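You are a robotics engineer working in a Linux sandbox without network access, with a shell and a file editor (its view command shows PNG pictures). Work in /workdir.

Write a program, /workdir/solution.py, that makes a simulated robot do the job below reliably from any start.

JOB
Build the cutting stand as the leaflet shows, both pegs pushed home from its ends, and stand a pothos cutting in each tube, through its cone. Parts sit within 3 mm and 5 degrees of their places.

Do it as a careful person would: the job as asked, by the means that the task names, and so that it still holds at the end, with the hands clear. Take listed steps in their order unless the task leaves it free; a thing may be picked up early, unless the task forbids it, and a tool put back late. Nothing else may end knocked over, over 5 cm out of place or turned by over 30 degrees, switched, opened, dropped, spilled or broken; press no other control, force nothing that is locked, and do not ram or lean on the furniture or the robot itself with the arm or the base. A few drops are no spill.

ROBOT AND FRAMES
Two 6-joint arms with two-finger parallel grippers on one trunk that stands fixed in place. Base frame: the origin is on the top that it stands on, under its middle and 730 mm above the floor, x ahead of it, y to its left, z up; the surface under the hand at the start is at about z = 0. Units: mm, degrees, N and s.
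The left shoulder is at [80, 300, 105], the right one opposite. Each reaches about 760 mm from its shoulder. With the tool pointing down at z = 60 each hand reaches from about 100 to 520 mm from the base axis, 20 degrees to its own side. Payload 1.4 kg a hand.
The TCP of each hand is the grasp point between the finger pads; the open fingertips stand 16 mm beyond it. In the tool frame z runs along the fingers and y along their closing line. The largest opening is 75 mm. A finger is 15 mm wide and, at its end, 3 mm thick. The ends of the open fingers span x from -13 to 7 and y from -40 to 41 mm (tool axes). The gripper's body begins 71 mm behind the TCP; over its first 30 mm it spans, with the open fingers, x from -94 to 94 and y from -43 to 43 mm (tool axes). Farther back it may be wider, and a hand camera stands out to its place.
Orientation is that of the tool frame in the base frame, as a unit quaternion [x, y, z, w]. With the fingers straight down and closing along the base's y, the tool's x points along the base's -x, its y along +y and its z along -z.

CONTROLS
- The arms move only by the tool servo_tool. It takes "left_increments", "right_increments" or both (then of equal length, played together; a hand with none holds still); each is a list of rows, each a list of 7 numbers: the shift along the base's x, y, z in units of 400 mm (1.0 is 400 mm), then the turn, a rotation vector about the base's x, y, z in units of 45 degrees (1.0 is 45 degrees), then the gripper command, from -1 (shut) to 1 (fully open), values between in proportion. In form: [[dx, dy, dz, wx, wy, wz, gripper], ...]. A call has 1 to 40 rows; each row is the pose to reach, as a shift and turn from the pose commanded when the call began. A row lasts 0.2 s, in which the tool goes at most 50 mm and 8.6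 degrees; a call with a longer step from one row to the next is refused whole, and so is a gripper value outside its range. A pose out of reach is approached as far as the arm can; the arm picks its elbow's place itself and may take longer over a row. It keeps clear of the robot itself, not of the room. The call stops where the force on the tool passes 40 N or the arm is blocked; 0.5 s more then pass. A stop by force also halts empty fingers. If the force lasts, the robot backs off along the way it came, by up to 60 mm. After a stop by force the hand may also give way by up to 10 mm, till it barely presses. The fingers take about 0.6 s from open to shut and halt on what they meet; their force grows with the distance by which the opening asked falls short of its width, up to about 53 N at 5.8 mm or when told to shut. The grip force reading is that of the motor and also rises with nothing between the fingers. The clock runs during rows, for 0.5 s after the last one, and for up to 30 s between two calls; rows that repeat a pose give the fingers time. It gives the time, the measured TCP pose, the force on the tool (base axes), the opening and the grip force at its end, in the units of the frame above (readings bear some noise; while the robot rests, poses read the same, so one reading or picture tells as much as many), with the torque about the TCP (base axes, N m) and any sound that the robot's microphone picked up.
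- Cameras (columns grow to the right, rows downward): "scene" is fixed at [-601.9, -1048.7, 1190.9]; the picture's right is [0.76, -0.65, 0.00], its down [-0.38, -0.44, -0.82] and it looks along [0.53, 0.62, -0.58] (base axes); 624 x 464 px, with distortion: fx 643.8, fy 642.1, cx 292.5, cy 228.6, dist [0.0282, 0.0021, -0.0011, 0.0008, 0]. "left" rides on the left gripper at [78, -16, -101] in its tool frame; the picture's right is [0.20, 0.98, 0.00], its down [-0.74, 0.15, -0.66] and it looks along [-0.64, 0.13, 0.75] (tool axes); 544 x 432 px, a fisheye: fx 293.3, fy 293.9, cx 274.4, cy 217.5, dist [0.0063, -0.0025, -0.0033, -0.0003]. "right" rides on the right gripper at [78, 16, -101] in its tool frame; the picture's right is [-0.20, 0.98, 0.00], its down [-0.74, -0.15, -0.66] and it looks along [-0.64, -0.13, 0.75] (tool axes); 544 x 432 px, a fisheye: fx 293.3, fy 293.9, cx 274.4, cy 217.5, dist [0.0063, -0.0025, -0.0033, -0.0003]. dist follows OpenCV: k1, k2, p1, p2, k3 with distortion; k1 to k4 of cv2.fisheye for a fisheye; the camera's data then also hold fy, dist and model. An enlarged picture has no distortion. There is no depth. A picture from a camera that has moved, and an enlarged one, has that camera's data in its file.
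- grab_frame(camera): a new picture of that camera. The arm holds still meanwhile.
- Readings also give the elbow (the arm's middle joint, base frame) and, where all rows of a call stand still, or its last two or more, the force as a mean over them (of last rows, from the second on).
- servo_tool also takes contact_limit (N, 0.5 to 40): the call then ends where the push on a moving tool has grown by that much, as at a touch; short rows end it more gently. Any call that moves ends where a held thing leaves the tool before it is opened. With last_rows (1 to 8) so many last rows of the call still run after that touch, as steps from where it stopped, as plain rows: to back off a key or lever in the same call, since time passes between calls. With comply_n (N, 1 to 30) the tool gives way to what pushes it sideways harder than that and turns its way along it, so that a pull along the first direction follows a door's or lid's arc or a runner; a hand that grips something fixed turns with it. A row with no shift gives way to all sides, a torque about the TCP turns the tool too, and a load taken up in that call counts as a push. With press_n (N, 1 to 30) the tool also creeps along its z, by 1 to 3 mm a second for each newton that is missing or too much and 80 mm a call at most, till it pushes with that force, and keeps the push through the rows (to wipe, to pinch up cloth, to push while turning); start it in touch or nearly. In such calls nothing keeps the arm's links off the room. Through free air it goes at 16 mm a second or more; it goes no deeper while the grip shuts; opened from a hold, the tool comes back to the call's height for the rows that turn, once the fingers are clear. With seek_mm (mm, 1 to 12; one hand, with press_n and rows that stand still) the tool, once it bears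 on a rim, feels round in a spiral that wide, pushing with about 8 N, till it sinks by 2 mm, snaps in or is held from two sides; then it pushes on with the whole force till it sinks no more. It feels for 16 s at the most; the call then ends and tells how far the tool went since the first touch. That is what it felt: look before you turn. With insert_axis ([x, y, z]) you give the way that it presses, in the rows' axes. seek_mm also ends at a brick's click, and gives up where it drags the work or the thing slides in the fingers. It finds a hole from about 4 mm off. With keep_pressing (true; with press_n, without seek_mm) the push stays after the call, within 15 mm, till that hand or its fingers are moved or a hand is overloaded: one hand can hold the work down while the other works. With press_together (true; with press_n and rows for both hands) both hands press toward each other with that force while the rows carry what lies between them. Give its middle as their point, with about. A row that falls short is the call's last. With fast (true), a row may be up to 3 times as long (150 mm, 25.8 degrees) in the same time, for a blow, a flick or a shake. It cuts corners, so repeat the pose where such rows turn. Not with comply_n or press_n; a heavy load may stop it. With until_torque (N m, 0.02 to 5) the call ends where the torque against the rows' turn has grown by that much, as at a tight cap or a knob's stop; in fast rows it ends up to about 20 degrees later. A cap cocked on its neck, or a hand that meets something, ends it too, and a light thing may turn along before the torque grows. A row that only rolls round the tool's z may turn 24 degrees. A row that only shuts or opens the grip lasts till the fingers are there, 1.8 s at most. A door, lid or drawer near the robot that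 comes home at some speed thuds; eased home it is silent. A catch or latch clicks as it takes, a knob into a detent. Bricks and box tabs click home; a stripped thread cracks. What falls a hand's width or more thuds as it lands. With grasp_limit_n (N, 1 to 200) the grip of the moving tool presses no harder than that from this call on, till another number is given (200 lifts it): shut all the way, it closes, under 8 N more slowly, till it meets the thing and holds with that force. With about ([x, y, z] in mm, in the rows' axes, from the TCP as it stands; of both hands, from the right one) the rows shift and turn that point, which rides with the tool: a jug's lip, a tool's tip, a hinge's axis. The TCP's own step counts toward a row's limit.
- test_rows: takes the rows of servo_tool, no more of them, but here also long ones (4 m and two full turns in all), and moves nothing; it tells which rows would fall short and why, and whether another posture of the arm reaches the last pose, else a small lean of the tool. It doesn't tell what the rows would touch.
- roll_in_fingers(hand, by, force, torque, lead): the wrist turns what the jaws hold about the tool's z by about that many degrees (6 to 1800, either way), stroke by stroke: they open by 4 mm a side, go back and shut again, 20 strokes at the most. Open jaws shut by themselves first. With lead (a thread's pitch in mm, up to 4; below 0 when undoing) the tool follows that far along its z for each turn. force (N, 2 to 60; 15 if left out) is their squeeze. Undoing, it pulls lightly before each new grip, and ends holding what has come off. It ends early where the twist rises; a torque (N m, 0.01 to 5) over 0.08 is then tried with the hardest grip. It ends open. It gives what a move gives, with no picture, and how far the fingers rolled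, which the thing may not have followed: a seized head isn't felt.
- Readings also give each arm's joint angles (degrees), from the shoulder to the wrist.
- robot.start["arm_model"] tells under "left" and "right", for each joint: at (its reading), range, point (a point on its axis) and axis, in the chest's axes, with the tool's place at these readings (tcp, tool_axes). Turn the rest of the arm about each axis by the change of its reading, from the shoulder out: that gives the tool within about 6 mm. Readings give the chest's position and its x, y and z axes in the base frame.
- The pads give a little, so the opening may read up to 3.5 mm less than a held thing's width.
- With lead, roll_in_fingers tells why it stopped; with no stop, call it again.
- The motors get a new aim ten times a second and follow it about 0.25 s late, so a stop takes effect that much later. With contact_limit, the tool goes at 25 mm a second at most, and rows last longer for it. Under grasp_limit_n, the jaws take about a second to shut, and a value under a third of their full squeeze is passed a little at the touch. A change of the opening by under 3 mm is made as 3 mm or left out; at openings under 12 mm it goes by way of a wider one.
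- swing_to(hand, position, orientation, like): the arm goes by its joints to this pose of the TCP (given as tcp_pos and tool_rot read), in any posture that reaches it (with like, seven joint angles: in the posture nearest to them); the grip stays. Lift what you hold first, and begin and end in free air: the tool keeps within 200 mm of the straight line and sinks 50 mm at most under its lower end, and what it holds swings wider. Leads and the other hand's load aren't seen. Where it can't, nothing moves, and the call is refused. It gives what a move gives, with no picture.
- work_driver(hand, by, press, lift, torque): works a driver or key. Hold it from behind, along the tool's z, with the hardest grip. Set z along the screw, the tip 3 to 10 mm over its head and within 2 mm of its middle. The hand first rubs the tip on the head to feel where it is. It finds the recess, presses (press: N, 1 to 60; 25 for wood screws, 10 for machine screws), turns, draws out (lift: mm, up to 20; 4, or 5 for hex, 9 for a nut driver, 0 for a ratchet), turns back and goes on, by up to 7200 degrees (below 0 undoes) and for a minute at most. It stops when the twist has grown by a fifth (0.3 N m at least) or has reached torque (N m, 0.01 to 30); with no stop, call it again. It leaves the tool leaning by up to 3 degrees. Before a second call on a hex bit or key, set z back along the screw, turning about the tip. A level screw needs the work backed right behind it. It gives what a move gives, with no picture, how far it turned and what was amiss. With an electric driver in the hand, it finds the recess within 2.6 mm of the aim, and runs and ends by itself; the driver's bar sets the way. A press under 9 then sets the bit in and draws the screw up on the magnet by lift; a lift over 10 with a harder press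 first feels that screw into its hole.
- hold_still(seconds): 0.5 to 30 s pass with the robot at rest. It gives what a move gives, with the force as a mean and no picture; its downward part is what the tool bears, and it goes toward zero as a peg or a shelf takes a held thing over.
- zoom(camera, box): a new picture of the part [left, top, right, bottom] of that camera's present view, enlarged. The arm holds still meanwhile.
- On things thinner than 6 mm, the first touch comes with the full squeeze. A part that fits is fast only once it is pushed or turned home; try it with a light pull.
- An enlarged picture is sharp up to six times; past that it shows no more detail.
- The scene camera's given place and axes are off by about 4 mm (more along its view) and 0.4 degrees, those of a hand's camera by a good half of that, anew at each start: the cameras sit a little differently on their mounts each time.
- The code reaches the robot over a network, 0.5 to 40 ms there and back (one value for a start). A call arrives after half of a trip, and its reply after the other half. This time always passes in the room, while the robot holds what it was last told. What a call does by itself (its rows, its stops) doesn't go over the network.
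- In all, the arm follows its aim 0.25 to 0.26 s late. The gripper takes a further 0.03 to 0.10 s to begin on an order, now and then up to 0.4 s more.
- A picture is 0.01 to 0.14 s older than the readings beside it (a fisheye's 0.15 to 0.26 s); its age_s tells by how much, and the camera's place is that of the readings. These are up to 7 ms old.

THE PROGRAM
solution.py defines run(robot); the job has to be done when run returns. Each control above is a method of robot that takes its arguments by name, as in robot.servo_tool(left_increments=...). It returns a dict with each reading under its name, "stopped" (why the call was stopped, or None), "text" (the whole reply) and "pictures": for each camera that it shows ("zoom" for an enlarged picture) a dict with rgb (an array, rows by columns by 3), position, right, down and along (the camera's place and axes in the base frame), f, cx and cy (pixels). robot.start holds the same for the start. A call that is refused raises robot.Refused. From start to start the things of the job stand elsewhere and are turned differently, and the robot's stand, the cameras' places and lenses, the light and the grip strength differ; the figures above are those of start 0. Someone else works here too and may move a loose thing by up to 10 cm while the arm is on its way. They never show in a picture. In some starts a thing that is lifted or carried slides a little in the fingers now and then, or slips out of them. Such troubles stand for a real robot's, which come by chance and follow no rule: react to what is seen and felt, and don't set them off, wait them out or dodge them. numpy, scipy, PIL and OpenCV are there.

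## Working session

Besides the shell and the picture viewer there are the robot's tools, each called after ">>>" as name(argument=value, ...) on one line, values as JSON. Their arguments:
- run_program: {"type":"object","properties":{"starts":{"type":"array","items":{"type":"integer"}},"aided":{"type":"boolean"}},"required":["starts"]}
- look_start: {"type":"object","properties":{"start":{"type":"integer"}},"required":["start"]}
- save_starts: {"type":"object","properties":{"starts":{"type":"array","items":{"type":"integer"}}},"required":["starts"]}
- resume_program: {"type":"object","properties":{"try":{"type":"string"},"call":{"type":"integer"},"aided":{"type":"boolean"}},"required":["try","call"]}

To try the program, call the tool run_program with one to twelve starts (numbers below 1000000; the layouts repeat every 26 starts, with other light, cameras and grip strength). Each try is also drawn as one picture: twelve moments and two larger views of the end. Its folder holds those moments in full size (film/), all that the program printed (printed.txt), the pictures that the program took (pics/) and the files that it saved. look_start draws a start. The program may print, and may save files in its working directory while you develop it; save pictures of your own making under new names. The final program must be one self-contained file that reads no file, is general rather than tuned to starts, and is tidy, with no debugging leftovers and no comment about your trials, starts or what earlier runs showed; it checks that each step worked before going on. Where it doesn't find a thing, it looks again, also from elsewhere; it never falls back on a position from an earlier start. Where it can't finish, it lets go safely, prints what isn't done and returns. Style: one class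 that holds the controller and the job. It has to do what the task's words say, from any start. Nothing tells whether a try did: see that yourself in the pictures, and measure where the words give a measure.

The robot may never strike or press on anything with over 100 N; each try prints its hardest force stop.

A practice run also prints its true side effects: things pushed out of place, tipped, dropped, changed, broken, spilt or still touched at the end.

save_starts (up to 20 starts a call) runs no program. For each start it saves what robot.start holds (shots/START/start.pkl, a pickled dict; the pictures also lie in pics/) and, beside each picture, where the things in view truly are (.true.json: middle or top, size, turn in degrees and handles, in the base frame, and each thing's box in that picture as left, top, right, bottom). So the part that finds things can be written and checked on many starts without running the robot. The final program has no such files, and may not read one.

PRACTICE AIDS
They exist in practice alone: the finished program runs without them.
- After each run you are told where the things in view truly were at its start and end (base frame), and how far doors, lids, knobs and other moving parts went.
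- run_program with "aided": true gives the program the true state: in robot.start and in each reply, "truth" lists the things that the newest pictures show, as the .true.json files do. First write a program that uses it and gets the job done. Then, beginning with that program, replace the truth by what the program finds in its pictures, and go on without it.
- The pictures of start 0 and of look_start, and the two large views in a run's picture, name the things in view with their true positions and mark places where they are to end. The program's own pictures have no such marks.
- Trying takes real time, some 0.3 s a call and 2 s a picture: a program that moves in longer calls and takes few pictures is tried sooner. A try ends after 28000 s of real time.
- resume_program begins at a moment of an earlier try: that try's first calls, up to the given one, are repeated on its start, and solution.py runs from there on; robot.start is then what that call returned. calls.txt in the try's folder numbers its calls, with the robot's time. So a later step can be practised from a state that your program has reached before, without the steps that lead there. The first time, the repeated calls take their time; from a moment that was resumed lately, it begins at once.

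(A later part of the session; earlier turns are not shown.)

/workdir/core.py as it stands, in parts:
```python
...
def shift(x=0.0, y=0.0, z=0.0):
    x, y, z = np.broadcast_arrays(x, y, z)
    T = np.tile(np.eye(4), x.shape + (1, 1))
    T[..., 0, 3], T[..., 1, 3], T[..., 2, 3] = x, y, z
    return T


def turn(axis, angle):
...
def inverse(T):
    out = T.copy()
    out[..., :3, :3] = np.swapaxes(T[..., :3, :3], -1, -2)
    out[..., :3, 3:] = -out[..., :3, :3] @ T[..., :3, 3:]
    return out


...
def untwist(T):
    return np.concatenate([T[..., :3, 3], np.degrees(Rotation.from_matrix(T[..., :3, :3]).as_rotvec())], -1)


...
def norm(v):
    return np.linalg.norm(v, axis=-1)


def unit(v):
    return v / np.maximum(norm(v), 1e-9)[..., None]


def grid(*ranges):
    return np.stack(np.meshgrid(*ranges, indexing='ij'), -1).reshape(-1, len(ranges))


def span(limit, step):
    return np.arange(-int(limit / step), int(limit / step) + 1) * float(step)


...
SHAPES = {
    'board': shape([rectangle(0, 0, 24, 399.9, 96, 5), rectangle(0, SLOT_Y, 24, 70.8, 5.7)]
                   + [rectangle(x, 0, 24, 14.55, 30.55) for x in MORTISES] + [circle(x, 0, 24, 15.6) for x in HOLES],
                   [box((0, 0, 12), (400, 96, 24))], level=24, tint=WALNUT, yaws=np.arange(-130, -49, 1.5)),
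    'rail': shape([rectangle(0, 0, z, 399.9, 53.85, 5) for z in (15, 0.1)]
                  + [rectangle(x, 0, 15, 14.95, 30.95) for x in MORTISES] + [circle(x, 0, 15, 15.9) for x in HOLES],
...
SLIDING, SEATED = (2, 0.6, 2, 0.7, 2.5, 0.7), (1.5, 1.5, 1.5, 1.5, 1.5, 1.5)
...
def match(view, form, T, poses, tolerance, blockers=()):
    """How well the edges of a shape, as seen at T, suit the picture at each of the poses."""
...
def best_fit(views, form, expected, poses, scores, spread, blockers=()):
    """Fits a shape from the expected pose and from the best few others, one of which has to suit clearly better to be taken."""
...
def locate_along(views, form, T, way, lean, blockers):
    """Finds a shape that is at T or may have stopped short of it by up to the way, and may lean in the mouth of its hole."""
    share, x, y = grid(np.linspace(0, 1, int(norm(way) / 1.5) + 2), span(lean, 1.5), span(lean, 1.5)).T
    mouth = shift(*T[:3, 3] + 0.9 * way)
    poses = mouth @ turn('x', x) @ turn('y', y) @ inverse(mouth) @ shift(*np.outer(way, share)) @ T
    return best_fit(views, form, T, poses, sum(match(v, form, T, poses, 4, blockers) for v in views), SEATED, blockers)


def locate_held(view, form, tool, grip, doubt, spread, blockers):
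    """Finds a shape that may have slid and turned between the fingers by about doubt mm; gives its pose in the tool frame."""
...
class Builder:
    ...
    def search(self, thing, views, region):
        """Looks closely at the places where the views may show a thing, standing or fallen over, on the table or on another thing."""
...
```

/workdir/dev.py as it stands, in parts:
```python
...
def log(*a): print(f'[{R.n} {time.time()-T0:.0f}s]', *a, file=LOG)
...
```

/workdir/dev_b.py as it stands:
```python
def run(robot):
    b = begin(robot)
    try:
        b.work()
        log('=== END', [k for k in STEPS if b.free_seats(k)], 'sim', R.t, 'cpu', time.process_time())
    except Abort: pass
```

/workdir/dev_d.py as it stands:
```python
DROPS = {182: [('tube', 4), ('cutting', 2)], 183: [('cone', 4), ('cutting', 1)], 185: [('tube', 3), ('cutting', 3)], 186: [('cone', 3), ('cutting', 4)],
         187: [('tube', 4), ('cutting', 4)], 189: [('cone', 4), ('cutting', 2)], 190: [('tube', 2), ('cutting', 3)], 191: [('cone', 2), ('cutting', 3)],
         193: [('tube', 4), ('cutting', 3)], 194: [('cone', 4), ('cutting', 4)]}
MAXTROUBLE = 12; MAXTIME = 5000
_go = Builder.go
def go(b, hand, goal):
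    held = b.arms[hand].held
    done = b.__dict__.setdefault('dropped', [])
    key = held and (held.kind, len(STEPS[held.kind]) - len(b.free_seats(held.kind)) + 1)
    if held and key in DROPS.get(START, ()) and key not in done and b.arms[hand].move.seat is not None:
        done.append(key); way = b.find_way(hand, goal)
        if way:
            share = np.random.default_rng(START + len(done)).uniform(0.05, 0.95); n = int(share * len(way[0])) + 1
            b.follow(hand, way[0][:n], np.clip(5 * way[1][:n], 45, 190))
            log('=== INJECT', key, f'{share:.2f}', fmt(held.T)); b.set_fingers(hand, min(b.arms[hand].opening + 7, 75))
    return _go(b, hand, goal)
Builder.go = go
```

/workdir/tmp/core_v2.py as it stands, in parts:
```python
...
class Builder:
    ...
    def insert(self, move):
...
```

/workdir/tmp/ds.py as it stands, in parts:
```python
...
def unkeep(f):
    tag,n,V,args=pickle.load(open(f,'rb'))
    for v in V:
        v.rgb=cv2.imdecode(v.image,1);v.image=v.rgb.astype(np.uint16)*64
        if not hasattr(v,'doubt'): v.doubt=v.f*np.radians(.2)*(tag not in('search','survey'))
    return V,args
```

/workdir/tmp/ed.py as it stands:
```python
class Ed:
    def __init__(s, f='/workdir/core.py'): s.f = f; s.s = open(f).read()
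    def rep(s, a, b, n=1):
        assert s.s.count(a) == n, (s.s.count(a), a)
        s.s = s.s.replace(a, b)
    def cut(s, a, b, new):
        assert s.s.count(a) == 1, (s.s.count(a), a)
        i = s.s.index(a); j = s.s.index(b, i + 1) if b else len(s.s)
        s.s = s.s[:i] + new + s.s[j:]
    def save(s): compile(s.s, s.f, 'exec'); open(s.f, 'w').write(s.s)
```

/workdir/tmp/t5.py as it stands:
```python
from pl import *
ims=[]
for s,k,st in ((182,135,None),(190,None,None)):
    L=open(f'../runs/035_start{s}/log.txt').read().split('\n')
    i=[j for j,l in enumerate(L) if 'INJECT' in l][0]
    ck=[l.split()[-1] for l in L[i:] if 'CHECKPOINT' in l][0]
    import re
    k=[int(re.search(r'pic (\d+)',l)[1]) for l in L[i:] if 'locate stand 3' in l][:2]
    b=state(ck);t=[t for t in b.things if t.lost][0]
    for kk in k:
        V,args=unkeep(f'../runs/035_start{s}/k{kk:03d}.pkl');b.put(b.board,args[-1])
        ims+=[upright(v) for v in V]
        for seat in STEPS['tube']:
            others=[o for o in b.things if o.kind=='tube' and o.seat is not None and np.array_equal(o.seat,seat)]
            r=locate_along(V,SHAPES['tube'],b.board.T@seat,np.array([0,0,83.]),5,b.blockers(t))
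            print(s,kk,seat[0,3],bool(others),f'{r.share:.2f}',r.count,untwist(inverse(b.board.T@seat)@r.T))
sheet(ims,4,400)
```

View /workdir/tmp/o.png

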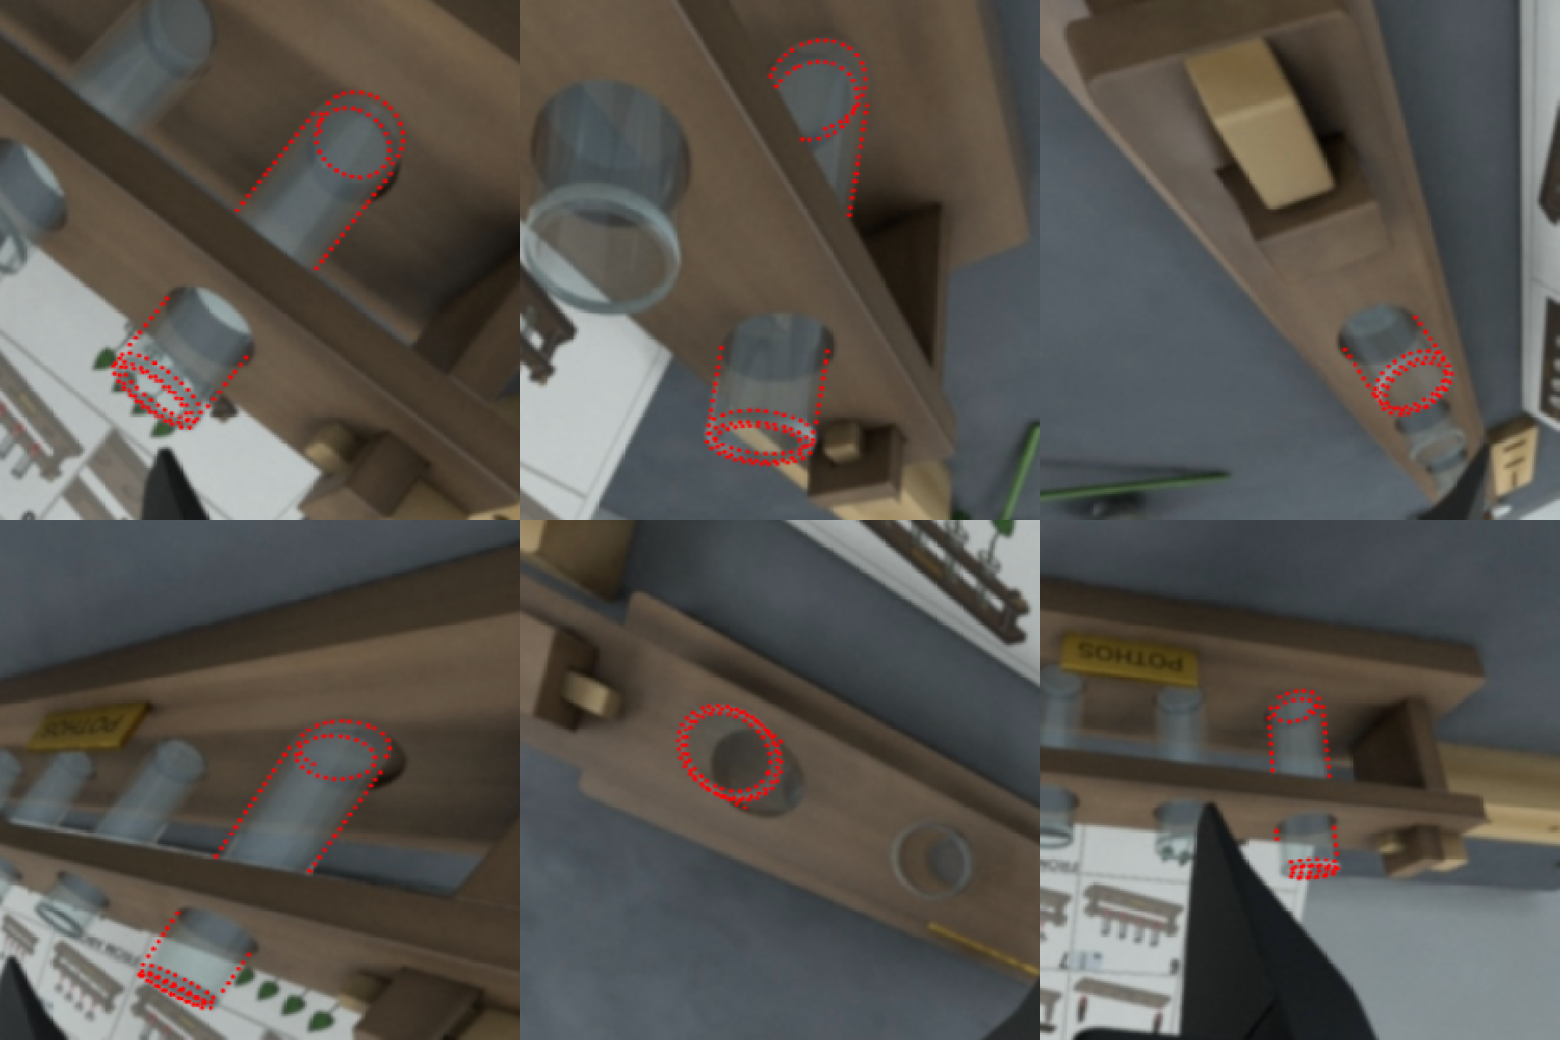

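```bash
cd /workdir && python3 - <<'E'
import sys; sys.path.insert(0,'/workdir/tmp')
from ed import Ed
e=Ed()
e.cut('def locate_along(','def locate_held(','''def locate_along(views, form, T, way, lean, blockers):
    """Finds a shape that is at T or has stopped short of it by up to the way; if short, it may lean in the mouth of its hole."""
    options = grid(np.arange(0, norm(way) + 1, 1.4), span(lean, 1.5), span(lean, 1.5))
    gap, x, y = options[(options[:, 0] > 5) | (norm(options[:, 1:]) == 0)].T
    mouth = shift(*T[:3, 3] + 0.9 * way)
    poses = mouth @ turn('x', x) @ turn('y', y) @ inverse(mouth) @ shift(*np.outer(unit(way), gap)) @ T
    return best_fit(views, form, T, poses, sum(match(v, form, T, poses, 4, blockers) for v in views), SEATED, blockers)


''')
e.rep("5 * (thing.kind == 'tube')","8 * (thing.kind == 'tube')")
e.rep("leeway=(3, 10)),","leeway=(3, 14)),")
e.save()
E
cd tmp; sed -i "s/83.\]),5,/83.]),8,/" t5.py; python3 t5.py | head -16; cat > t9.py <<'E'
from ds import *
import re,time
o=[];t0=time.time()
for f in sorted(glob.glob('../runs/03[25]_*/log.txt')):
    for l in open(f):
        m=re.search(r'locate_along tube 1 pic (\d+)',l)
        if m:
            V,(name,T,spread,bl,res)=unkeep(f[:-7]+f'k{int(m[1]):03d}.pkl')
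            r=locate_along(V,SHAPES['tube'],T,np.array([0,0,83.]),8,bl);d=untwist(inverse(T)@r.T);o.append([r.share,*d])
            if abs(d).max()>1.5: print(f[8:],m[1],round(r.share,2),d)
print(len(o),np.mean(o,0),np.std(o,0),(time.time()-t0)/len(o))
E
python3 t9.py
```

```text
182 135 -108.0 False 0.60 238 [ 2.6 -8.1  5.3 -6.7 -2.5 -0.1]
182 135 -36.0 True 0.64 213 [-0.9 -0.1 -0.3  0.  -0.   0. ]
182 135 36.0 True 0.78 116 [-0.5  0.1 -0.3  0.4  0.1  0. ]
182 135 108.0 True 1.00 11 [-0.6  0.7 -0.2 -0.3 -0.3 -0. ]
182 144 -108.0 False 0.52 167 [ 0.4 -7.7  5.3 -6.1 -0.   0. ]
182 144 -36.0 True 0.62 120 [ 0.   0.  -0.4  0.1  0.  -0. ]
182 144 36.0 True 0.60 98 [-0.1  0.2 -0.2 -0.5 -0.6  0. ]
182 144 108.0 True 0.59 106 [-0.2  0.2  0.  -0.2 -0.1 -0. ]
190 127 -108.0 False 0.17 36 [-0.1 -0.2  0.   0.2  0.  -0. ]
190 127 -36.0 False 0.25 97 [-0.1  0.1  0.1 -0.1 -0.1  0. ]
190 127 36.0 False 0.25 75 [-0.1  0.1 -0.1 -0.2 -0.3 -0. ]
190 127 108.0 True 0.62 113 [ 0.1 -0.3 -0.  -0.2 -0.2  0. ]
190 136 -108.0 False 0.35 71 [-1.8  0.5 43.   1.4  4.4  0. ]
190 136 -36.0 False 0.28 69 [-6.5  7.8  4.7  6.9  7.1  0. ]
190 136 36.0 False 0.32 60 [-0.1 -0.9 -0.   1.5 -0.2  0. ]
190 136 108.0 True 0.64 108 [-0.6  0.1 -0.1 -0.  -0.9  0. ]
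57 [ 0.82 -0.03 -0.11 -0.13 -0.05 -0.01  0.  ] [0.03 0.34 0.23 0.2  0.13 0.08 0.  ] 0.3184998286397834
```

```bash
cd /workdir && wc -l core.py dev.py dev_b.py dev_d.py && cat mk.sh && ls && ls runs | tail -20
```

```text
  2291 core.py
   133 dev.py
     6 dev_b.py
    17 dev_d.py
  2447 total
#!/bin/bash
cd /workdir; { echo "import os; os.environ['OMP_NUM_THREADS']=os.environ['OPENBLAS_NUM_THREADS']='1'"; cat core.py "$@"; } > solution.py; python3 -m py_compile solution.py
__pycache__
core.py
dev.py
dev_b.py
dev_c.py
dev_collect.py
dev_d.py
dev_p.py
dev_probe.py
dev_s.py
dev_x.py
lg.sh
lib.py
mk.sh
pics
runs
sheet.py
shots
solution.py
start0
state
tmp
vis.py
032_start162
032_start166
032_start169
032_start171
032_start173
032_start175
032_start177
032_start178
032_start179
033_start177
034_start177
035_start182
035_start183
035_start185
035_start186
035_start187
035_start189
035_start190
035_start191
035_start194
```

```bash
cd /workdir && sed -n 1,520p core.py
```

```text
"""Builds the cutting stand of the leaflet and stands a pothos cutting in each tube.

Lengths are in mm, angles in degrees, poses are 4 x 4 matrices in the base frame.
"""
from types import SimpleNamespace as Record

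import cv2
import numpy as np
from scipy.spatial import ConvexHull
from scipy.spatial.transform import Rotation

# ---------------------------------------------------------------- poses


def shift(x=0.0, y=0.0, z=0.0):
    x, y, z = np.broadcast_arrays(x, y, z)
    T = np.tile(np.eye(4), x.shape + (1, 1))
    T[..., 0, 3], T[..., 1, 3], T[..., 2, 3] = x, y, z
    return T


def turn(axis, angle):
    a = np.radians(angle)
    i, j = {'x': (1, 2), 'y': (2, 0), 'z': (0, 1)}[axis]
    T = np.tile(np.eye(4), np.shape(a) + (1, 1))
    T[..., i, i] = T[..., j, j] = np.cos(a)
    T[..., j, i] = np.sin(a)
    T[..., i, j] = -np.sin(a)
    return T


def flat(x, y, yaw=0.0):
    return shift(x, y) @ turn('z', yaw)


def yaw_of(T):
    return np.degrees(np.arctan2(T[..., 1, 0], T[..., 0, 0]))


def inverse(T):
    out = T.copy()
    out[..., :3, :3] = np.swapaxes(T[..., :3, :3], -1, -2)
    out[..., :3, 3:] = -out[..., :3, :3] @ T[..., :3, 3:]
    return out


def apply(T, points):
    points = np.asarray(points, float)
    if points.ndim == 1:
        return T[..., :3, :3] @ points + T[..., :3, 3]
    return points @ np.swapaxes(T[..., :3, :3], -1, -2) + T[..., None, :3, 3]


def twist(d):
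    """The pose for a shift and a rotation vector."""
    d = np.asarray(d, float)
    T = shift(d[..., 0], d[..., 1], d[..., 2])
    T[..., :3, :3] = Rotation.from_rotvec(np.radians(d[..., 3:])).as_matrix()
    return T


def untwist(T):
    return np.concatenate([T[..., :3, 3], np.degrees(Rotation.from_matrix(T[..., :3, :3]).as_rotvec())], -1)


def axes(x, y, z, origin=(0, 0, 0)):
    u, _, v = np.linalg.svd(np.array([x, y, z], float).T)
    T = shift(*origin)
    T[:3, :3] = u @ v
    return T


def norm(v):
    return np.linalg.norm(v, axis=-1)


def unit(v):
    return v / np.maximum(norm(v), 1e-9)[..., None]


def grid(*ranges):
    return np.stack(np.meshgrid(*ranges, indexing='ij'), -1).reshape(-1, len(ranges))


def span(limit, step):
    return np.arange(-int(limit / step), int(limit / step) + 1) * float(step)


# ---------------------------------------------------------------- solids


def box(centre, size, rounding=0.0):
    """A box whose upright edges may be rounded, as far as a cylinder."""
    return Record(T=shift(*centre), half=np.array(size, float) / 2, rounding=rounding)


def drum(z0, z1, radius):
    return box((0, 0, (z0 + z1) / 2), (2 * radius, 2 * radius, z1 - z0), radius)


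def rod(a, b, radius):
    a, b = np.array(a, float), np.array(b, float)
    z = unit(b - a)
    x = unit(np.cross(z, np.eye(3)[np.argmin(abs(z))]))
    return moved([drum(0, norm(b - a), radius)], axes(x, np.cross(z, x), z, a))[0]


def moved(solids, T, grow=0.0):
    return [Record(T=T @ s.T, half=s.half + grow, rounding=max(s.rounding + grow, 0) if s.rounding else 0) for s in solids]


def corners(solids):
    return np.vstack([apply(s.T, grid((-1, 1), (-1, 1), (-1, 1)) * s.half) for s in solids])


def distance(solid, points):
    p = abs((points - solid.T[:3, 3]) @ solid.T[:3, :3]) - solid.half
    x, y, z = p[:, 0] + solid.rounding, p[:, 1] + solid.rounding, p[:, 2]
    side = np.hypot(np.maximum(x, 0), np.maximum(y, 0)) + np.minimum(np.maximum(x, y), 0) - solid.rounding
    return np.hypot(np.maximum(side, 0), np.maximum(z, 0)) + np.minimum(np.maximum(side, z), 0)


def balls(solids, step, margin=0.0):
    """Spheres (x, y, z, radius) that fill solids."""
    out = []
    for s in solids:
        r = min(s.half.min(), step)
        p = grid(*[np.linspace(r - h, h - r, int(np.ceil(2 * (h - r) / (1.5 * step) - 1e-6)) + 1) for h in s.half])
        if s.rounding > r:
            core = np.clip(p[:, :2], s.rounding - s.half[:2], s.half[:2] - s.rounding)
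            p[:, :2] = core + unit(p[:, :2] - core) * np.minimum(norm(p[:, :2] - core), s.rounding - r)[:, None]
        out.append(np.c_[apply(s.T, p), np.full(len(p), r + margin)])
    return np.vstack(out)


def free_share(eye, points, solids):
    """The share of the way from the eye to each point that lies before the first solid."""
    out = np.ones(len(points))
    for s in solids:
        e = (eye - s.T[:3, 3]) @ s.T[:3, :3]
        d = (points - eye) @ s.T[:3, :3] + 1e-9
        a, b = (-s.half - e) / d, (s.half - e) / d
        near, far = np.minimum(a, b).max(1), np.maximum(a, b).min(1)
        if s.rounding >= s.half[:2].max():
            dd, de = (d[:, :2] ** 2).sum(1), d[:, :2] @ e[:2]
            root = np.sqrt(np.maximum(de ** 2 - dd * (e[:2] @ e[:2] - s.rounding ** 2), 0))
            near, far = np.maximum(near, (-de - root) / dd), np.minimum(far, (root - de) / dd)
        out = np.where((near < far) & (far > 0), np.minimum(out, near), out)
    return out


def hidden(eye, points, solids):
    return free_share(eye, points, solids) < 1


# ---------------------------------------------------------------- the arms

SIDE = {'left': 1, 'right': -1}
OTHER = {'left': 'right', 'right': 'left'}
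LOW = np.array([-148, -88, 2, -88, -88, -118.0])
HIGH = np.array([148, 118, 175, 88, 88, 118.0])
FULL_OPENING = 75.0
FINGER = np.array([(16, -8), (8, -15), (-6, -29), (-20, -44), (-32, -59), (-48, -95), (-60, -95)], float)
LINKS = [
    [drum(-105, 0, 42), box((15, 0, 0), (80, 76, 76))],
    [drum(55, 230, 36), box((-15, 0, 255), (125, 96, 130))],
    [box((-52, 0, 125), (70, 56, 190)), box((-60, 0, 245), (66, 72, 66))],
    [box((-66, 0, 74), (72, 66, 70)), box((0, 0, 30), (64, 64, 30))],
]
POLE = [drum(0, 45, 54), rod((0, 0, 40), (-8, 0, 110), 36), rod((0, 0, 90), (-130, 0, 800), 26)]

WALL = [box((200, 0, 400), (400, 3000, 800))]
# Where things may stand that have not been found: low ones anywhere, tall ones at the back.
LOW_THINGS = [box((400, 0, 55), (1200, 2400, 110))]
TALL_THINGS = [box((600, 0, 115), (360, 2400, 230))] + moved([box((150, 0, 150), (300, 2400, 300))], shift(x=425) @ turn('y', 30))

# What calibration finds for an arm: joint zeros, the camera on its mount, the foot, sag per N m, play.
ZEROS, MOUNT, FOOT, SAG, PLAY = slice(0, 6), slice(6, 12), slice(12, 18), slice(18, 22), 22
ERROR_MEAN = np.r_[np.zeros(18), 0.065, 0.1, 0.45, 1.25, 0.14]
ERROR_SPREAD = np.r_[1, 1, 1, 1.5, 1.5, 4, 2.5, 2.5, 2.5, 0.25, 0.25, 0.25, 0.7, 0.7, 0.7, 0.6, 0.6, 1e-3, 0.03, 0.08, 0.15, 0.4, 0.03]

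# The joints stick within about this many degrees of their aim; a fading shake of the aim centres them on it.
FRICTION = np.array([0.5, 0.75, 0.85, 0.75, 0.6, 0.5])
SHAKE = FRICTION * (1, -1, 1, -1, 1, 1)
FADING, GENTLE = np.r_[np.linspace(3, 0.8, 16), 0], np.r_[np.full(10, 1.5), 1.2, 0.8, 0]
# Degrees that each joint gives way per N m.
GIVE = np.array([0.72, 0.78, 0.82, 6.2, 7.0, 5.7])


def frames(foot, a):
    """The frames of the turret, upper arm, forearm, wrist and tool for joint angles a."""
    turret = foot @ shift(z=105) @ turn('z', a[..., 0])
    upper = turret @ shift(x=20) @ turn('y', a[..., 1])
    fore = upper @ shift(z=264) @ turn('y', a[..., 2])
    wrist = fore @ shift(-60, 0, 245) @ turn('y', a[..., 3])
    tool = wrist @ shift(z=74) @ turn('x', a[..., 4]) @ turn('z', a[..., 5]) @ shift(44, 0, 166.3)
    return turret, upper, fore, wrist, tool


def joints_for(foot, T):
    """The joint angles for tool poses; not a number beyond reach."""
    T = inverse(foot) @ T
    w = apply(T, (-44, 0, -166.3))
    yaw = np.degrees(np.arctan2(w[..., 1], w[..., 0]))
    M = turn('z', -yaw) @ T
    pitch = np.arctan2(M[..., 0, 2], M[..., 2, 2]) % (2 * np.pi)
    out, up = norm(w[..., :2]) - 20 - 74 * np.sin(pitch), w[..., 2] - 105 - 74 * np.cos(pitch)
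    fore = np.hypot(245, 60)
    cosine = (out ** 2 + up ** 2 - 264 ** 2 - fore ** 2) / (2 * 264 * fore)
    bend = np.arccos(np.where(abs(cosine) <= 1, cosine, np.nan))
    shoulder = np.arctan2(out, up) - np.arctan2(fore * np.sin(bend), 264 + fore * np.cos(bend))
    elbow = bend + np.arctan2(60, 245)
    return np.degrees(np.stack([np.radians(yaw), shoulder, elbow, pitch - shoulder - elbow,
                                -np.arcsin(np.clip(M[..., 1, 2], -1, 1)), np.arctan2(M[..., 1, 0], M[..., 1, 1])], -1))


def in_short_steps(chain):
    """The postures after the first of a chain, with so many between them that a row can take each step."""
    poses = frames(np.eye(4), chain)[-1]
    steps = untwist(inverse(poses[:-1]) @ poses[1:])
    counts = np.max([norm(steps[:, :3]) / 47, norm(steps[:, 3:]) / 8.2, abs(np.diff(chain, axis=0)).max(1) / 12], 0).astype(int) + 1
    return np.vstack([np.linspace(a, b, n + 1)[1:] for a, b, n in zip(chain, chain[1:], counts)])


def gravity_torques(a, payload=0.0):
    """N m on the shoulder, the elbow and the two wrist joints."""
    _, upper, fore, wrist, tool = frames(np.eye(4), a)
    masses = [(1.24, apply(upper, (0, 0, 132))), (0.85, apply(fore, (-30, 0, 122))), (0.46, apply(wrist, (-50, 0, 64))),
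              (0.55, apply(tool, (-40, 0, -90))), (payload, tool[..., :3, 3])]
    hinges = [(f[..., :3, 3], f[..., :3, 1]) for f in (upper, fore, wrist)] + [(apply(wrist, (0, 0, 74)), wrist[..., :3, 0])]
    return np.stack([sum(0.00981 * m * ((c - p)[..., 0] * axis[..., 1] - (c - p)[..., 1] * axis[..., 0]) for m, c in masses[j:])
                     for j, (p, axis) in enumerate(hinges)], -1)


def joint_errors(errors, a, payload=0.0):
    """How far the links stand from what the motors read, without the play."""
    out = np.zeros(np.shape(a)) + errors[ZEROS]
    out[..., 1:5] += errors[SAG] * gravity_torques(a, payload)
    return out


def finger_thickness(z):
    return 3 + 0.35 * (16 - z)


def hand_solids(hand, opening, camera=True):
    out = [box((-43, 0, -73), (104, 88, 26)), moved([drum(-197, -85, 30)], shift(x=-44))[0], box((-85, 0, -98), (22, 34, 26))]
    for side in (-1, 1):
        out.append(box((-43, side * (opening / 2 + 14), -60), (104, 30, 24)))
        for (z0, _), (z1, back) in zip(FINGER[:-2], FINGER[1:-1]):
            t = finger_thickness(z1)
            out.append(box(((back + 7) / 2, side * (opening + t) / 2, (z0 + z1) / 2), (7 - back, t, z0 - z1)))
    if camera:
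        out += [box((83, -17 * SIDE[hand], -107), (30, 30, 30)), rod((-20, 0, -120), (80, -16 * SIDE[hand], -108), 7)]
    return out


def hand_balls(hand, opening):
    solids = hand_solids(hand, opening)
    out = [balls(solids[:3] + solids[-2:], 16, 4), balls([solids[3], solids[9]], 13, 2)]
    for z in (16, 10, 3, -5, -14, -24, -35, -47):
        back = np.interp(-z, -FINGER[:, 0], FINGER[:, 1])
        x = np.linspace(back, 7, int((7 - back) / 14) + 2)
        y = opening / 2 + finger_thickness(z)
        out.append(grid(x, (-y, -opening / 2, opening / 2, y), (z,), (0,)))
    return np.vstack(out)


def parked(hand):
    return np.array([70 * SIDE[hand], -8, 62, 75, 0, 0.0])


LINK_BALLS = [balls(link, 36, 9) for link in LINKS]

# ---------------------------------------------------------------- shapes
# A shape has sharp edges (points with tangents), round walls (a pose, and z0, r0, z1, r1 along its axis) and solids.


def line(a, b, trim=0.8):
    a, b = np.array(a, float), np.array(b, float)
    s = np.arange(trim, norm(b - a) - trim + 1e-6, 0.7)
    return np.c_[a + s[:, None] * unit(b - a), np.tile(unit(b - a), (len(s), 1))]


def loop(points, trim=0.8):
    return np.vstack([line(a, b, trim) for a, b in zip(points, points[1:] + points[:1])])


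def rectangle(x, y, z, length, width, trim=0.8):
    return loop([(x + i * length / 2, y + j * width / 2, z) for i, j in ((-1, -1), (1, -1), (1, 1), (-1, 1))], trim)


def circle(x, y, z, radius):
    t = np.linspace(0, 2 * np.pi, int(9 * radius), endpoint=False)
    return np.c_[x + radius * np.cos(t), y + radius * np.sin(t), z + 0 * t, -np.sin(t), np.cos(t), 0 * t]


def cuboid(solid, trim=1.5):
    """The twelve edges of a box."""
    out = []
    for k, along in enumerate(np.eye(3)):
        for p in grid(*[(0,) if j == k else (-1, 1) for j in range(3)]):
            out.append(line(apply(solid.T, (p - along) * solid.half), apply(solid.T, (p + along) * solid.half), trim))
    return np.vstack(out)


def shape(edges, solids, walls=(), level=None, tint=None, yaws=(0,), clear=False):
    """Level, tint and yaws tell how to find it from above: the height of its outline and its contrast to the table."""
    return Record(edges=np.vstack(edges), solids=solids, walls=[(np.eye(4), wall) for wall in walls],
                  level=level, tint=tint, yaws=yaws, opaque=[] if clear else solids)


def moved_edges(edges, T):
    return np.c_[apply(T, edges[:, :3]), edges[:, 3:] @ T[:3, :3].T]


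def joined(members):
    """One shape of several, each with its pose."""
    out = shape([moved_edges(form.edges, T) for form, T in members], [s for form, T in members for s in moved(form.solids, T)], yaws=CROSSWISE)
    out.walls = [(T @ W, wall) for form, T in members for W, wall in form.walls]
    out.opaque = [s for form, T in members for s in moved(form.opaque, T)]
    return out


def upright_shape():
    body, top, foot = box((0, 0, 46), (13.7, 53.5, 61.7)), box((0, 0, 94.5), (13.7, 29.3, 36.6)), box((0, 0, 8), (13.7, 29.3, 15.6))
    edges = np.vstack([cuboid(body), cuboid(top), cuboid(foot)])
    seam = (abs(abs(edges[:, 2] - 46) - 31) < 1.5) & (abs(edges[:, 1]) < 17) & (abs(edges[:, 5]) < 0.5)
    holes = [loop([(x, -5.6, 92.3), (x, 5.6, 92.3), (x, 5.6, 103.4), (x, -5.6, 103.4)]) for x in (-6.85, 6.85)]
    return shape([edges[~seam]] + holes, [body, top, foot], level=113, tint=WALNUT, yaws=np.arange(0, 180, 10))


def cone_shape():
    edges = [circle(0, 0, z, radius) for z, radius in ((0.2, 9.7), (12, 15.6), (21, 22), (29.5, 22), (30, 19))]
    solids = [drum(21.1, 29.5, 21.7), drum(16.5, 21.1, 18.7), drum(12.1, 16.5, 15.6), drum(4, 12.1, 11), drum(0, 4, 9.6)]
    return shape(edges, solids, [(0, 9.7, 5, 11.4), (5, 11.4, 12, 11.4), (12, 15.6, 21, 22), (21, 22, 28.5, 22)], level=30, tint=WHITE)


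def block_shape(size, tint, yaws, trim=4):
    solid = box((0, 0, size[2] / 2), size)
    return shape([cuboid(solid, trim)], [solid], level=size[2], tint=tint, yaws=yaws)


MORTISES = (-172, 172)
HOLES = (-108, -36, 36, 108)
SLOT_Y = -35
WALNUT, PINE, WHITE, GREEN = (0, 0.5, 0), (0.25, 0.6, 0), (0.6, 0, 0), (0, 0, 0.4)
CROSSWISE = np.arange(-150, -29, 3)
PEG = [box((-13.7, 0, 8.5), (18.4, 15.45, 16.3)), box((9.1, 0, 5.1), (27.2, 9.85, 8.4))]
LEAFLET = moved([box((0, 0, 150), (420, 2, 300))], shift(z=5) @ turn('x', -30))
STEM = 160
LEAF = shift(0, 17, 182) @ turn('x', -40)
CUTTING_OUTLINE = np.vstack([(0, 0, 0), (0, 0, STEM), apply(LEAF, [
    (0, 0, 0), (16, 0, 4), (23, 0, 18), (18, 0, 36), (0, 0, 62), (-18, 0, 36), (-23, 0, 18), (-16, 0, 4), (0, 0, 0)])])

SHAPES = {
    'board': shape([rectangle(0, 0, 24, 399.9, 96, 5), rectangle(0, SLOT_Y, 24, 70.8, 5.7)]
                   + [rectangle(x, 0, 24, 14.55, 30.55) for x in MORTISES] + [circle(x, 0, 24, 15.6) for x in HOLES],
                   [box((0, 0, 12), (400, 96, 24))], level=24, tint=WALNUT, yaws=np.arange(-130, -49, 1.5)),
    'rail': shape([rectangle(0, 0, z, 399.9, 53.85, 5) for z in (15, 0.1)]
                  + [rectangle(x, 0, 15, 14.95, 30.95) for x in MORTISES] + [circle(x, 0, 15, 15.9) for x in HOLES],
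                  [box((0, 0, 7.5), (400, 54, 15))], level=15, tint=WALNUT, yaws=np.arange(-180, 0, 1.5)),
    'upright': upright_shape(),
    'peg': shape([cuboid(s, 2) for s in PEG], PEG, level=9.3, tint=PINE, yaws=np.arange(0, 360, 10)),
    'plate': block_shape((69.6, 4.5, 32), PINE, CROSSWISE, 1.5),
    'tube': shape([circle(0, 0, z, radius) for z, radius in ((105, 15.05), (105, 12.7), (101.8, 15.05), (5, 12), (0.8, 13.6))],
                  [drum(0, 105, 15)], [(5, 15, 100, 15)], level=105, clear=True),
    'cone': cone_shape(),
    'cutting': shape([circle(0, 0, 0, 2.7)], [drum(0, STEM, 2.7), rod((0, 0, STEM), LEAF[:3, 3], 2.5)]
                     + moved([box((0, 0, 22), (44, 8, 40)), box((0, 0, 50), (20, 8, 20))], LEAF), [(0, 2.7, STEM, 2.7)]),
    'rack': block_shape((210, 64, 24), PINE, CROSSWISE),
    'block': block_shape((232, 52, 46), PINE, CROSSWISE),
    'carton': block_shape((122, 58, 186), GREEN, np.arange(-125, -54, 3)),
    'leaflet': shape([cuboid(LEAFLET[0])], LEAFLET + [box((0, 76, 1), (420, 152, 2)), box((0, 110, 65), (420, 76, 130))],
                     level=5, tint=WHITE, yaws=np.arange(-114, -65, 1.5)),
}

# ---------------------------------------------------------------- the job


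def part(anchors, yaws, leans, depths, width, opening, symmetry=1, lift=25, force=200, thin=False, roll=0, upright=90):
    """A family of grips on a part, as tool poses in its frame. An anchor (x, z, cost) is the point between the pads.

    Lift is how far the part is raised when taken. A thin part is taken so that both corners of the pads cover it.
    A lean of more than upright costs more, as the hand's camera then sees little of the seat.
    """
    anchor, yaw, lean, depth = grid(np.arange(len(anchors)), yaws, leans, depths).T
    x, z, cost = np.array(anchors, float)[anchor.astype(int)].T
    cost = cost + depth / 8 + np.maximum(abs(lean) - upright, 0) / 15
    if thin:
        slant = np.radians(90 - abs(lean))
        depth = 16 + 7 * abs(np.tan(slant)) - (16 - depth) / np.cos(slant)
    grips = shift(x, 0, z) @ turn('y', roll) @ turn('z', yaw) @ turn('y', 180 - lean) @ shift(z=-depth)
    return Record(grips=grips, cost=cost, width=width, opening=opening, force=force,
                  symmetry=turn('z', np.arange(0, 360, 360 / symmetry)), lift=lift)


ALONG_STEM = (-135, -120, -105, -90, -75, -60, 45, 60, 75, 90, 105, 120, 135)
# The first family of each kind is the usual one; the others serve in tight spots and for parts that have fallen over.
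GRIPS = {
    'upright': [part([(0, 66, 0), (0, 84, 0.4), (0, 100, 1)], (90,), np.arange(-80, 81, 10), (0,), 14, 36, 2, lift=35),
                part([(0, 62, 0)], (0,), np.arange(-130, 131, 5), (10.5, 12.5, 15), 54, 75, 2)],
    'rail': [part([(0, 8, 0), (-35, 8, 1), (35, 8, 1), (-70, 8, 3), (70, 8, 3)], (0,), np.arange(-60, 61, 6), (6, 9, 12), 54, 75, 2)],
    'peg': [part([(-14, 9, 0), (-14, 12, 1)], (0, 180), np.arange(-70, 71, 7), (7, 9.5, 12), 16, 32),
            part([(-14, 9, 0.5)], (0, 180), np.arange(-180, 180, 9), (9.5, 12, 15), 16, 25),
            part([(0, 5, 1)], (90, 270), np.arange(-180, 180, 9), (9, 12, 15, 18), 46, 58),
            part([(6, 5, 1), (14, 5, 1.5)], (0, 180), np.arange(-70, 71, 7), (12, 14, 17), 10, 20)],
    'plate': [part([(0, 25, 0), (0, 28, 0.8)], (90,), np.arange(20, 65, 2), (4, 7, 10), 70, 75, lift=28),
              part([(0, 22, 1)], (90, 270), np.arange(-135, 136, 5), (8, 14, 16, 18), 70, 75, lift=28)],
    'tube': [part([(0, 98, 0)], (0,), np.arange(-70, 81, 10), (1, 5), 30, 52, 24, force=25, upright=35),
             part([(0, 96, 0.5), (0, 70, 1)], (0,), np.arange(-130, 131, 10), (2, 7), 30, 42, 24, force=25)],
    'cone': [part([(0, 26, 0)], (0,), np.arange(-70, 81, 10), (0, 6), 44, 64, 24, force=25, upright=35),
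             part([(0, 25, 1)], (0,), np.r_[-180:180:10, 46, 53, 56], (3, 10, 14), 44, 54, 24, force=25)],
    'cutting': [part([(0, 142, 0), (0, 130, 0.6)], np.arange(0, 360, 15), ALONG_STEM, (4, 8, 11, 13.5), 6, 22, lift=30, thin=True),
                part([(0, z, 1 + abs(z - 130) / 50) for z in range(15, 160, 20)], np.arange(0, 360, 15), ALONG_STEM,
                     (9, 13.5), 6, 15, lift=30, thin=True)],
}
# One finger behind a peg's head and the other behind its tenon squeeze the peg home.
SQUEEZE = part([(-14, 9.5, 0), (-14, 11, 0.5), (-14, 12.5, 1)], (90, 270), np.arange(-42, 43, 6), (16,), 32, 70, roll=-6)


def entry(depth, push, slides=(), tilt=(0, 0), last=0, lookout=(0, 0, 0), foot=((0, 0, 0),), frame=np.eye(4), leeway=(2.5, 5), speed=20):
    """How a part goes into its seat: how deep, with what push, and how far short of it the hand lets go.

    A tight fit is begun tilted, so that one corner dips in, and slides over the rim through points (x, y, push along x, push along y).
    The z of the frame is the way out. From the lookout, beside the way in, the hand measures both; the foot goes in first.
    It counts as seated where the pictures show its foot within the leeway, along the way and across it.
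    """
    return Record(depth=depth, push=push, slides=np.array(slides, float), tilt=np.array(tilt, float), last=last,
                  lookout=shift(*lookout), foot=np.array(foot, float), frame=frame, leeway=leeway, speed=speed)


ENTRIES = {
    'upright': entry(15, 2.5, [(-2.5, -3.5, 0, 0), (2, -3.5, 2, 0), (0, -3.5, -0.8, 0), (0, -3.5, 0, 0), (0, 2, 0, 1.5)], (3, 3.5)),
    'rail': entry(36, 4.5, [(-2.5, -3.5, 0, 0), (6, -3.5, 2, 0), (-6, -3.5, -2, 0), (0, -3.5, 0, 0), (0, 5, 0, 2)], (0, -3.5),
                  foot=[(x, 0, 0) for x in MORTISES], leeway=(2.5, 6)),
    'peg': entry(27, 1.2, [(-2, 0, 0, 0), (2, 0, 2, 0), (0, 0, -0.8, 0)], (5, 0), 16, (0, 0, 10), [(22, 0, 4)],
                 axes((0, 1, 0), (0, 0, -1), (-1, 0, 0), (22, 0, 4)), (6, 5)),
    'plate': entry(10, 2, [(-4, -3.5, 0, 0), (4, -3.5, 1.5, 0), (0.5, -3.5, 0.3, 0), (0.5, 3.5, 0.3, 1)], (5, 2.5),
                   lookout=(0, -22, 5), frame=turn('z', 90), speed=9),
    'tube': entry(83, 1.2, leeway=(3, 14)),
    'cone': entry(12, 1, leeway=(3, 5)),
    'cutting': entry(118, 0.2, last=2, foot=[(0, 0, 0), (0, 0, 92)], leeway=(12, 16)),
}
HOVER, FAIR_COST, DETOUR, MOST_MOVES = 48, 11, 2, 6
# Ways of the open hand from a grip: their shares back along the fingers, upward and along the pads, their length and cost.
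RETREATS = [(1, 0, 0, HOVER, 0), (1, 1, 0, HOVER, 0.1), (0, 1, 0, HOVER, 0.2), (1, 0, 0, 28, 2), (1, 1, 0, 28, 2), (0, 1, 0, 28, 2),
            (1, 0, -5, 40, 3), (1, 0, 5, 40, 3)]
WEIGHTS = {'rail': 0.18, 'upright': 0.04, 'plate': 0.09, 'tube': 0.05, 'cone': 0.025}
ANY_YAW = turn('z', np.arange(0, 360, 15))
# How parts can lie when they have fallen over, those first that are the soonest put right.
TUMBLES = {
    'upright': [turn('y', 90), turn('x', 90)],
    'peg': [turn('x', 90), turn('x', -90), turn('y', -90), turn('x', 180)],
    'plate': [turn('x', -90)],
    'tube': [turn('y', 90)],
    'cone': [turn('y', 60), turn('y', 90), turn('x', 180)],
}
# The hand cannot always turn a part all the way. Let go of in one of these poses, it topples into the rest of that number.
TOPPLES = {'peg': [(turn('x', 24), 0), (turn('x', -24), 0), (turn('x', 114), 1), (turn('x', -114), 2)], 'cone': [(turn('y', 108), 2)]}


def on_origin(kind, R):
    points = apply(R, SHAPES[kind].edges[:, :3])
    return shift(*-(points.min(0) + points.max(0) * (1, 1, 0)) * (0.5, 0.5, 1)) @ R


def rests(kind):
    """The poses in which a thing can rest on the origin, the proper one first."""
    return [np.eye(4)] + [on_origin(kind, R) for R in TUMBLES.get(kind, ())]


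def toppled(kind, T):
    """Where a thing comes to rest that is let go of at T."""
    for R, rank in TOPPLES.get(kind, ()):
        if np.allclose(R[2, :3], T[2, :3]):
            return T @ inverse(on_origin(kind, R)) @ rests(kind)[rank]
    return T


def lying(T):
    """How a cutting is set down: it keeps its roll and lies as low as it can."""
    roll = np.degrees(np.arctan2(T[2, 1], -T[2, 0]))
    poses = turn('y', np.arange(45, 135)) @ turn('z', roll) @ shift(z=-STEM / 2)
    heights = apply(poses, CUTTING_OUTLINE)[..., 2]
    i = (-heights.min(1)).argmin()
    return shift(z=5 - heights[i].min()) @ poses[i]


# The leaflet's steps, with the seats in the frame of the base board.
STEPS = {
    'upright': [shift(x, 0, 9) for x in MORTISES],
    'rail': [shift(z=86)],
    'peg': [turn('z', yaw) @ shift(-174.5, 0, 101) for yaw in (0, 180)],
    'plate': [shift(0, SLOT_Y, 14)],
    'tube': [shift(x, 0, 18) for x in HOLES],
    'cone': [shift(x, 0, 111) for x in HOLES],
    'cutting': [shift(x, 0, 23) for x in HOLES],
}

# What stands on the table: how many, and the least score and share of edges that tell one.
INVENTORY = {'board': (1, 0.3, 0.55), 'leaflet': (1, 0.25, 0.5), 'block': (1, 0.45, 0.35), 'carton': (1, 0.2, 0.45), 'rail': (1, 0.35, 0.6),
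             'rack': (1, 0.28, 0.4), 'cone': (4, 0.55, 0.4), 'peg': (2, 0.45, 0.4), 'tube': (4, 0.25, 0.5), 'cutting': (4, 0, 0.5),
             'upright': (2, 0.25, 0.5), 'plate': (1, 0.25, 0.5)}
SOUGHT = list(INVENTORY)[1:-2]
WARMTHS = {'upright': 0.12, 'rail': 0.12, 'peg': 0.22, 'plate': 0.3}
IN_RACK = [('upright', shift(-75, 0, 7)), ('upright', shift(-15, 0, 7)), ('plate', shift(60, 0, 12))]
IN_BLOCK = [shift(x, 0, 5) for x in (-90, -30, 30, 90)]

# ---------------------------------------------------------------- pictures

WIDE = (110, 10, 440, 290)
# How far a fit may stray from the expected pose, as a shift and a turn.
STANDING, LOOSE, FALLEN = (5, 5, 1, 0.5, 0.5, 5), (5, 5, 1.2, 2, 2, 1.5), (6, 6, 6, 10, 10, 10)
SLIDING, SEATED = (2, 0.6, 2, 0.7, 2.5, 0.7), (1.5, 1.5, 1.5, 1.5, 1.5, 1.5)
HELD = {'plate': (2, 0.6, 2, 0.7, 2.5, 4), 'tube': (2, 1, 2, 1.5, 2.5, 0.7)}


def camera_pose(picture):
    return axes(picture['right'], picture['down'], picture['along'], picture['position'])
```

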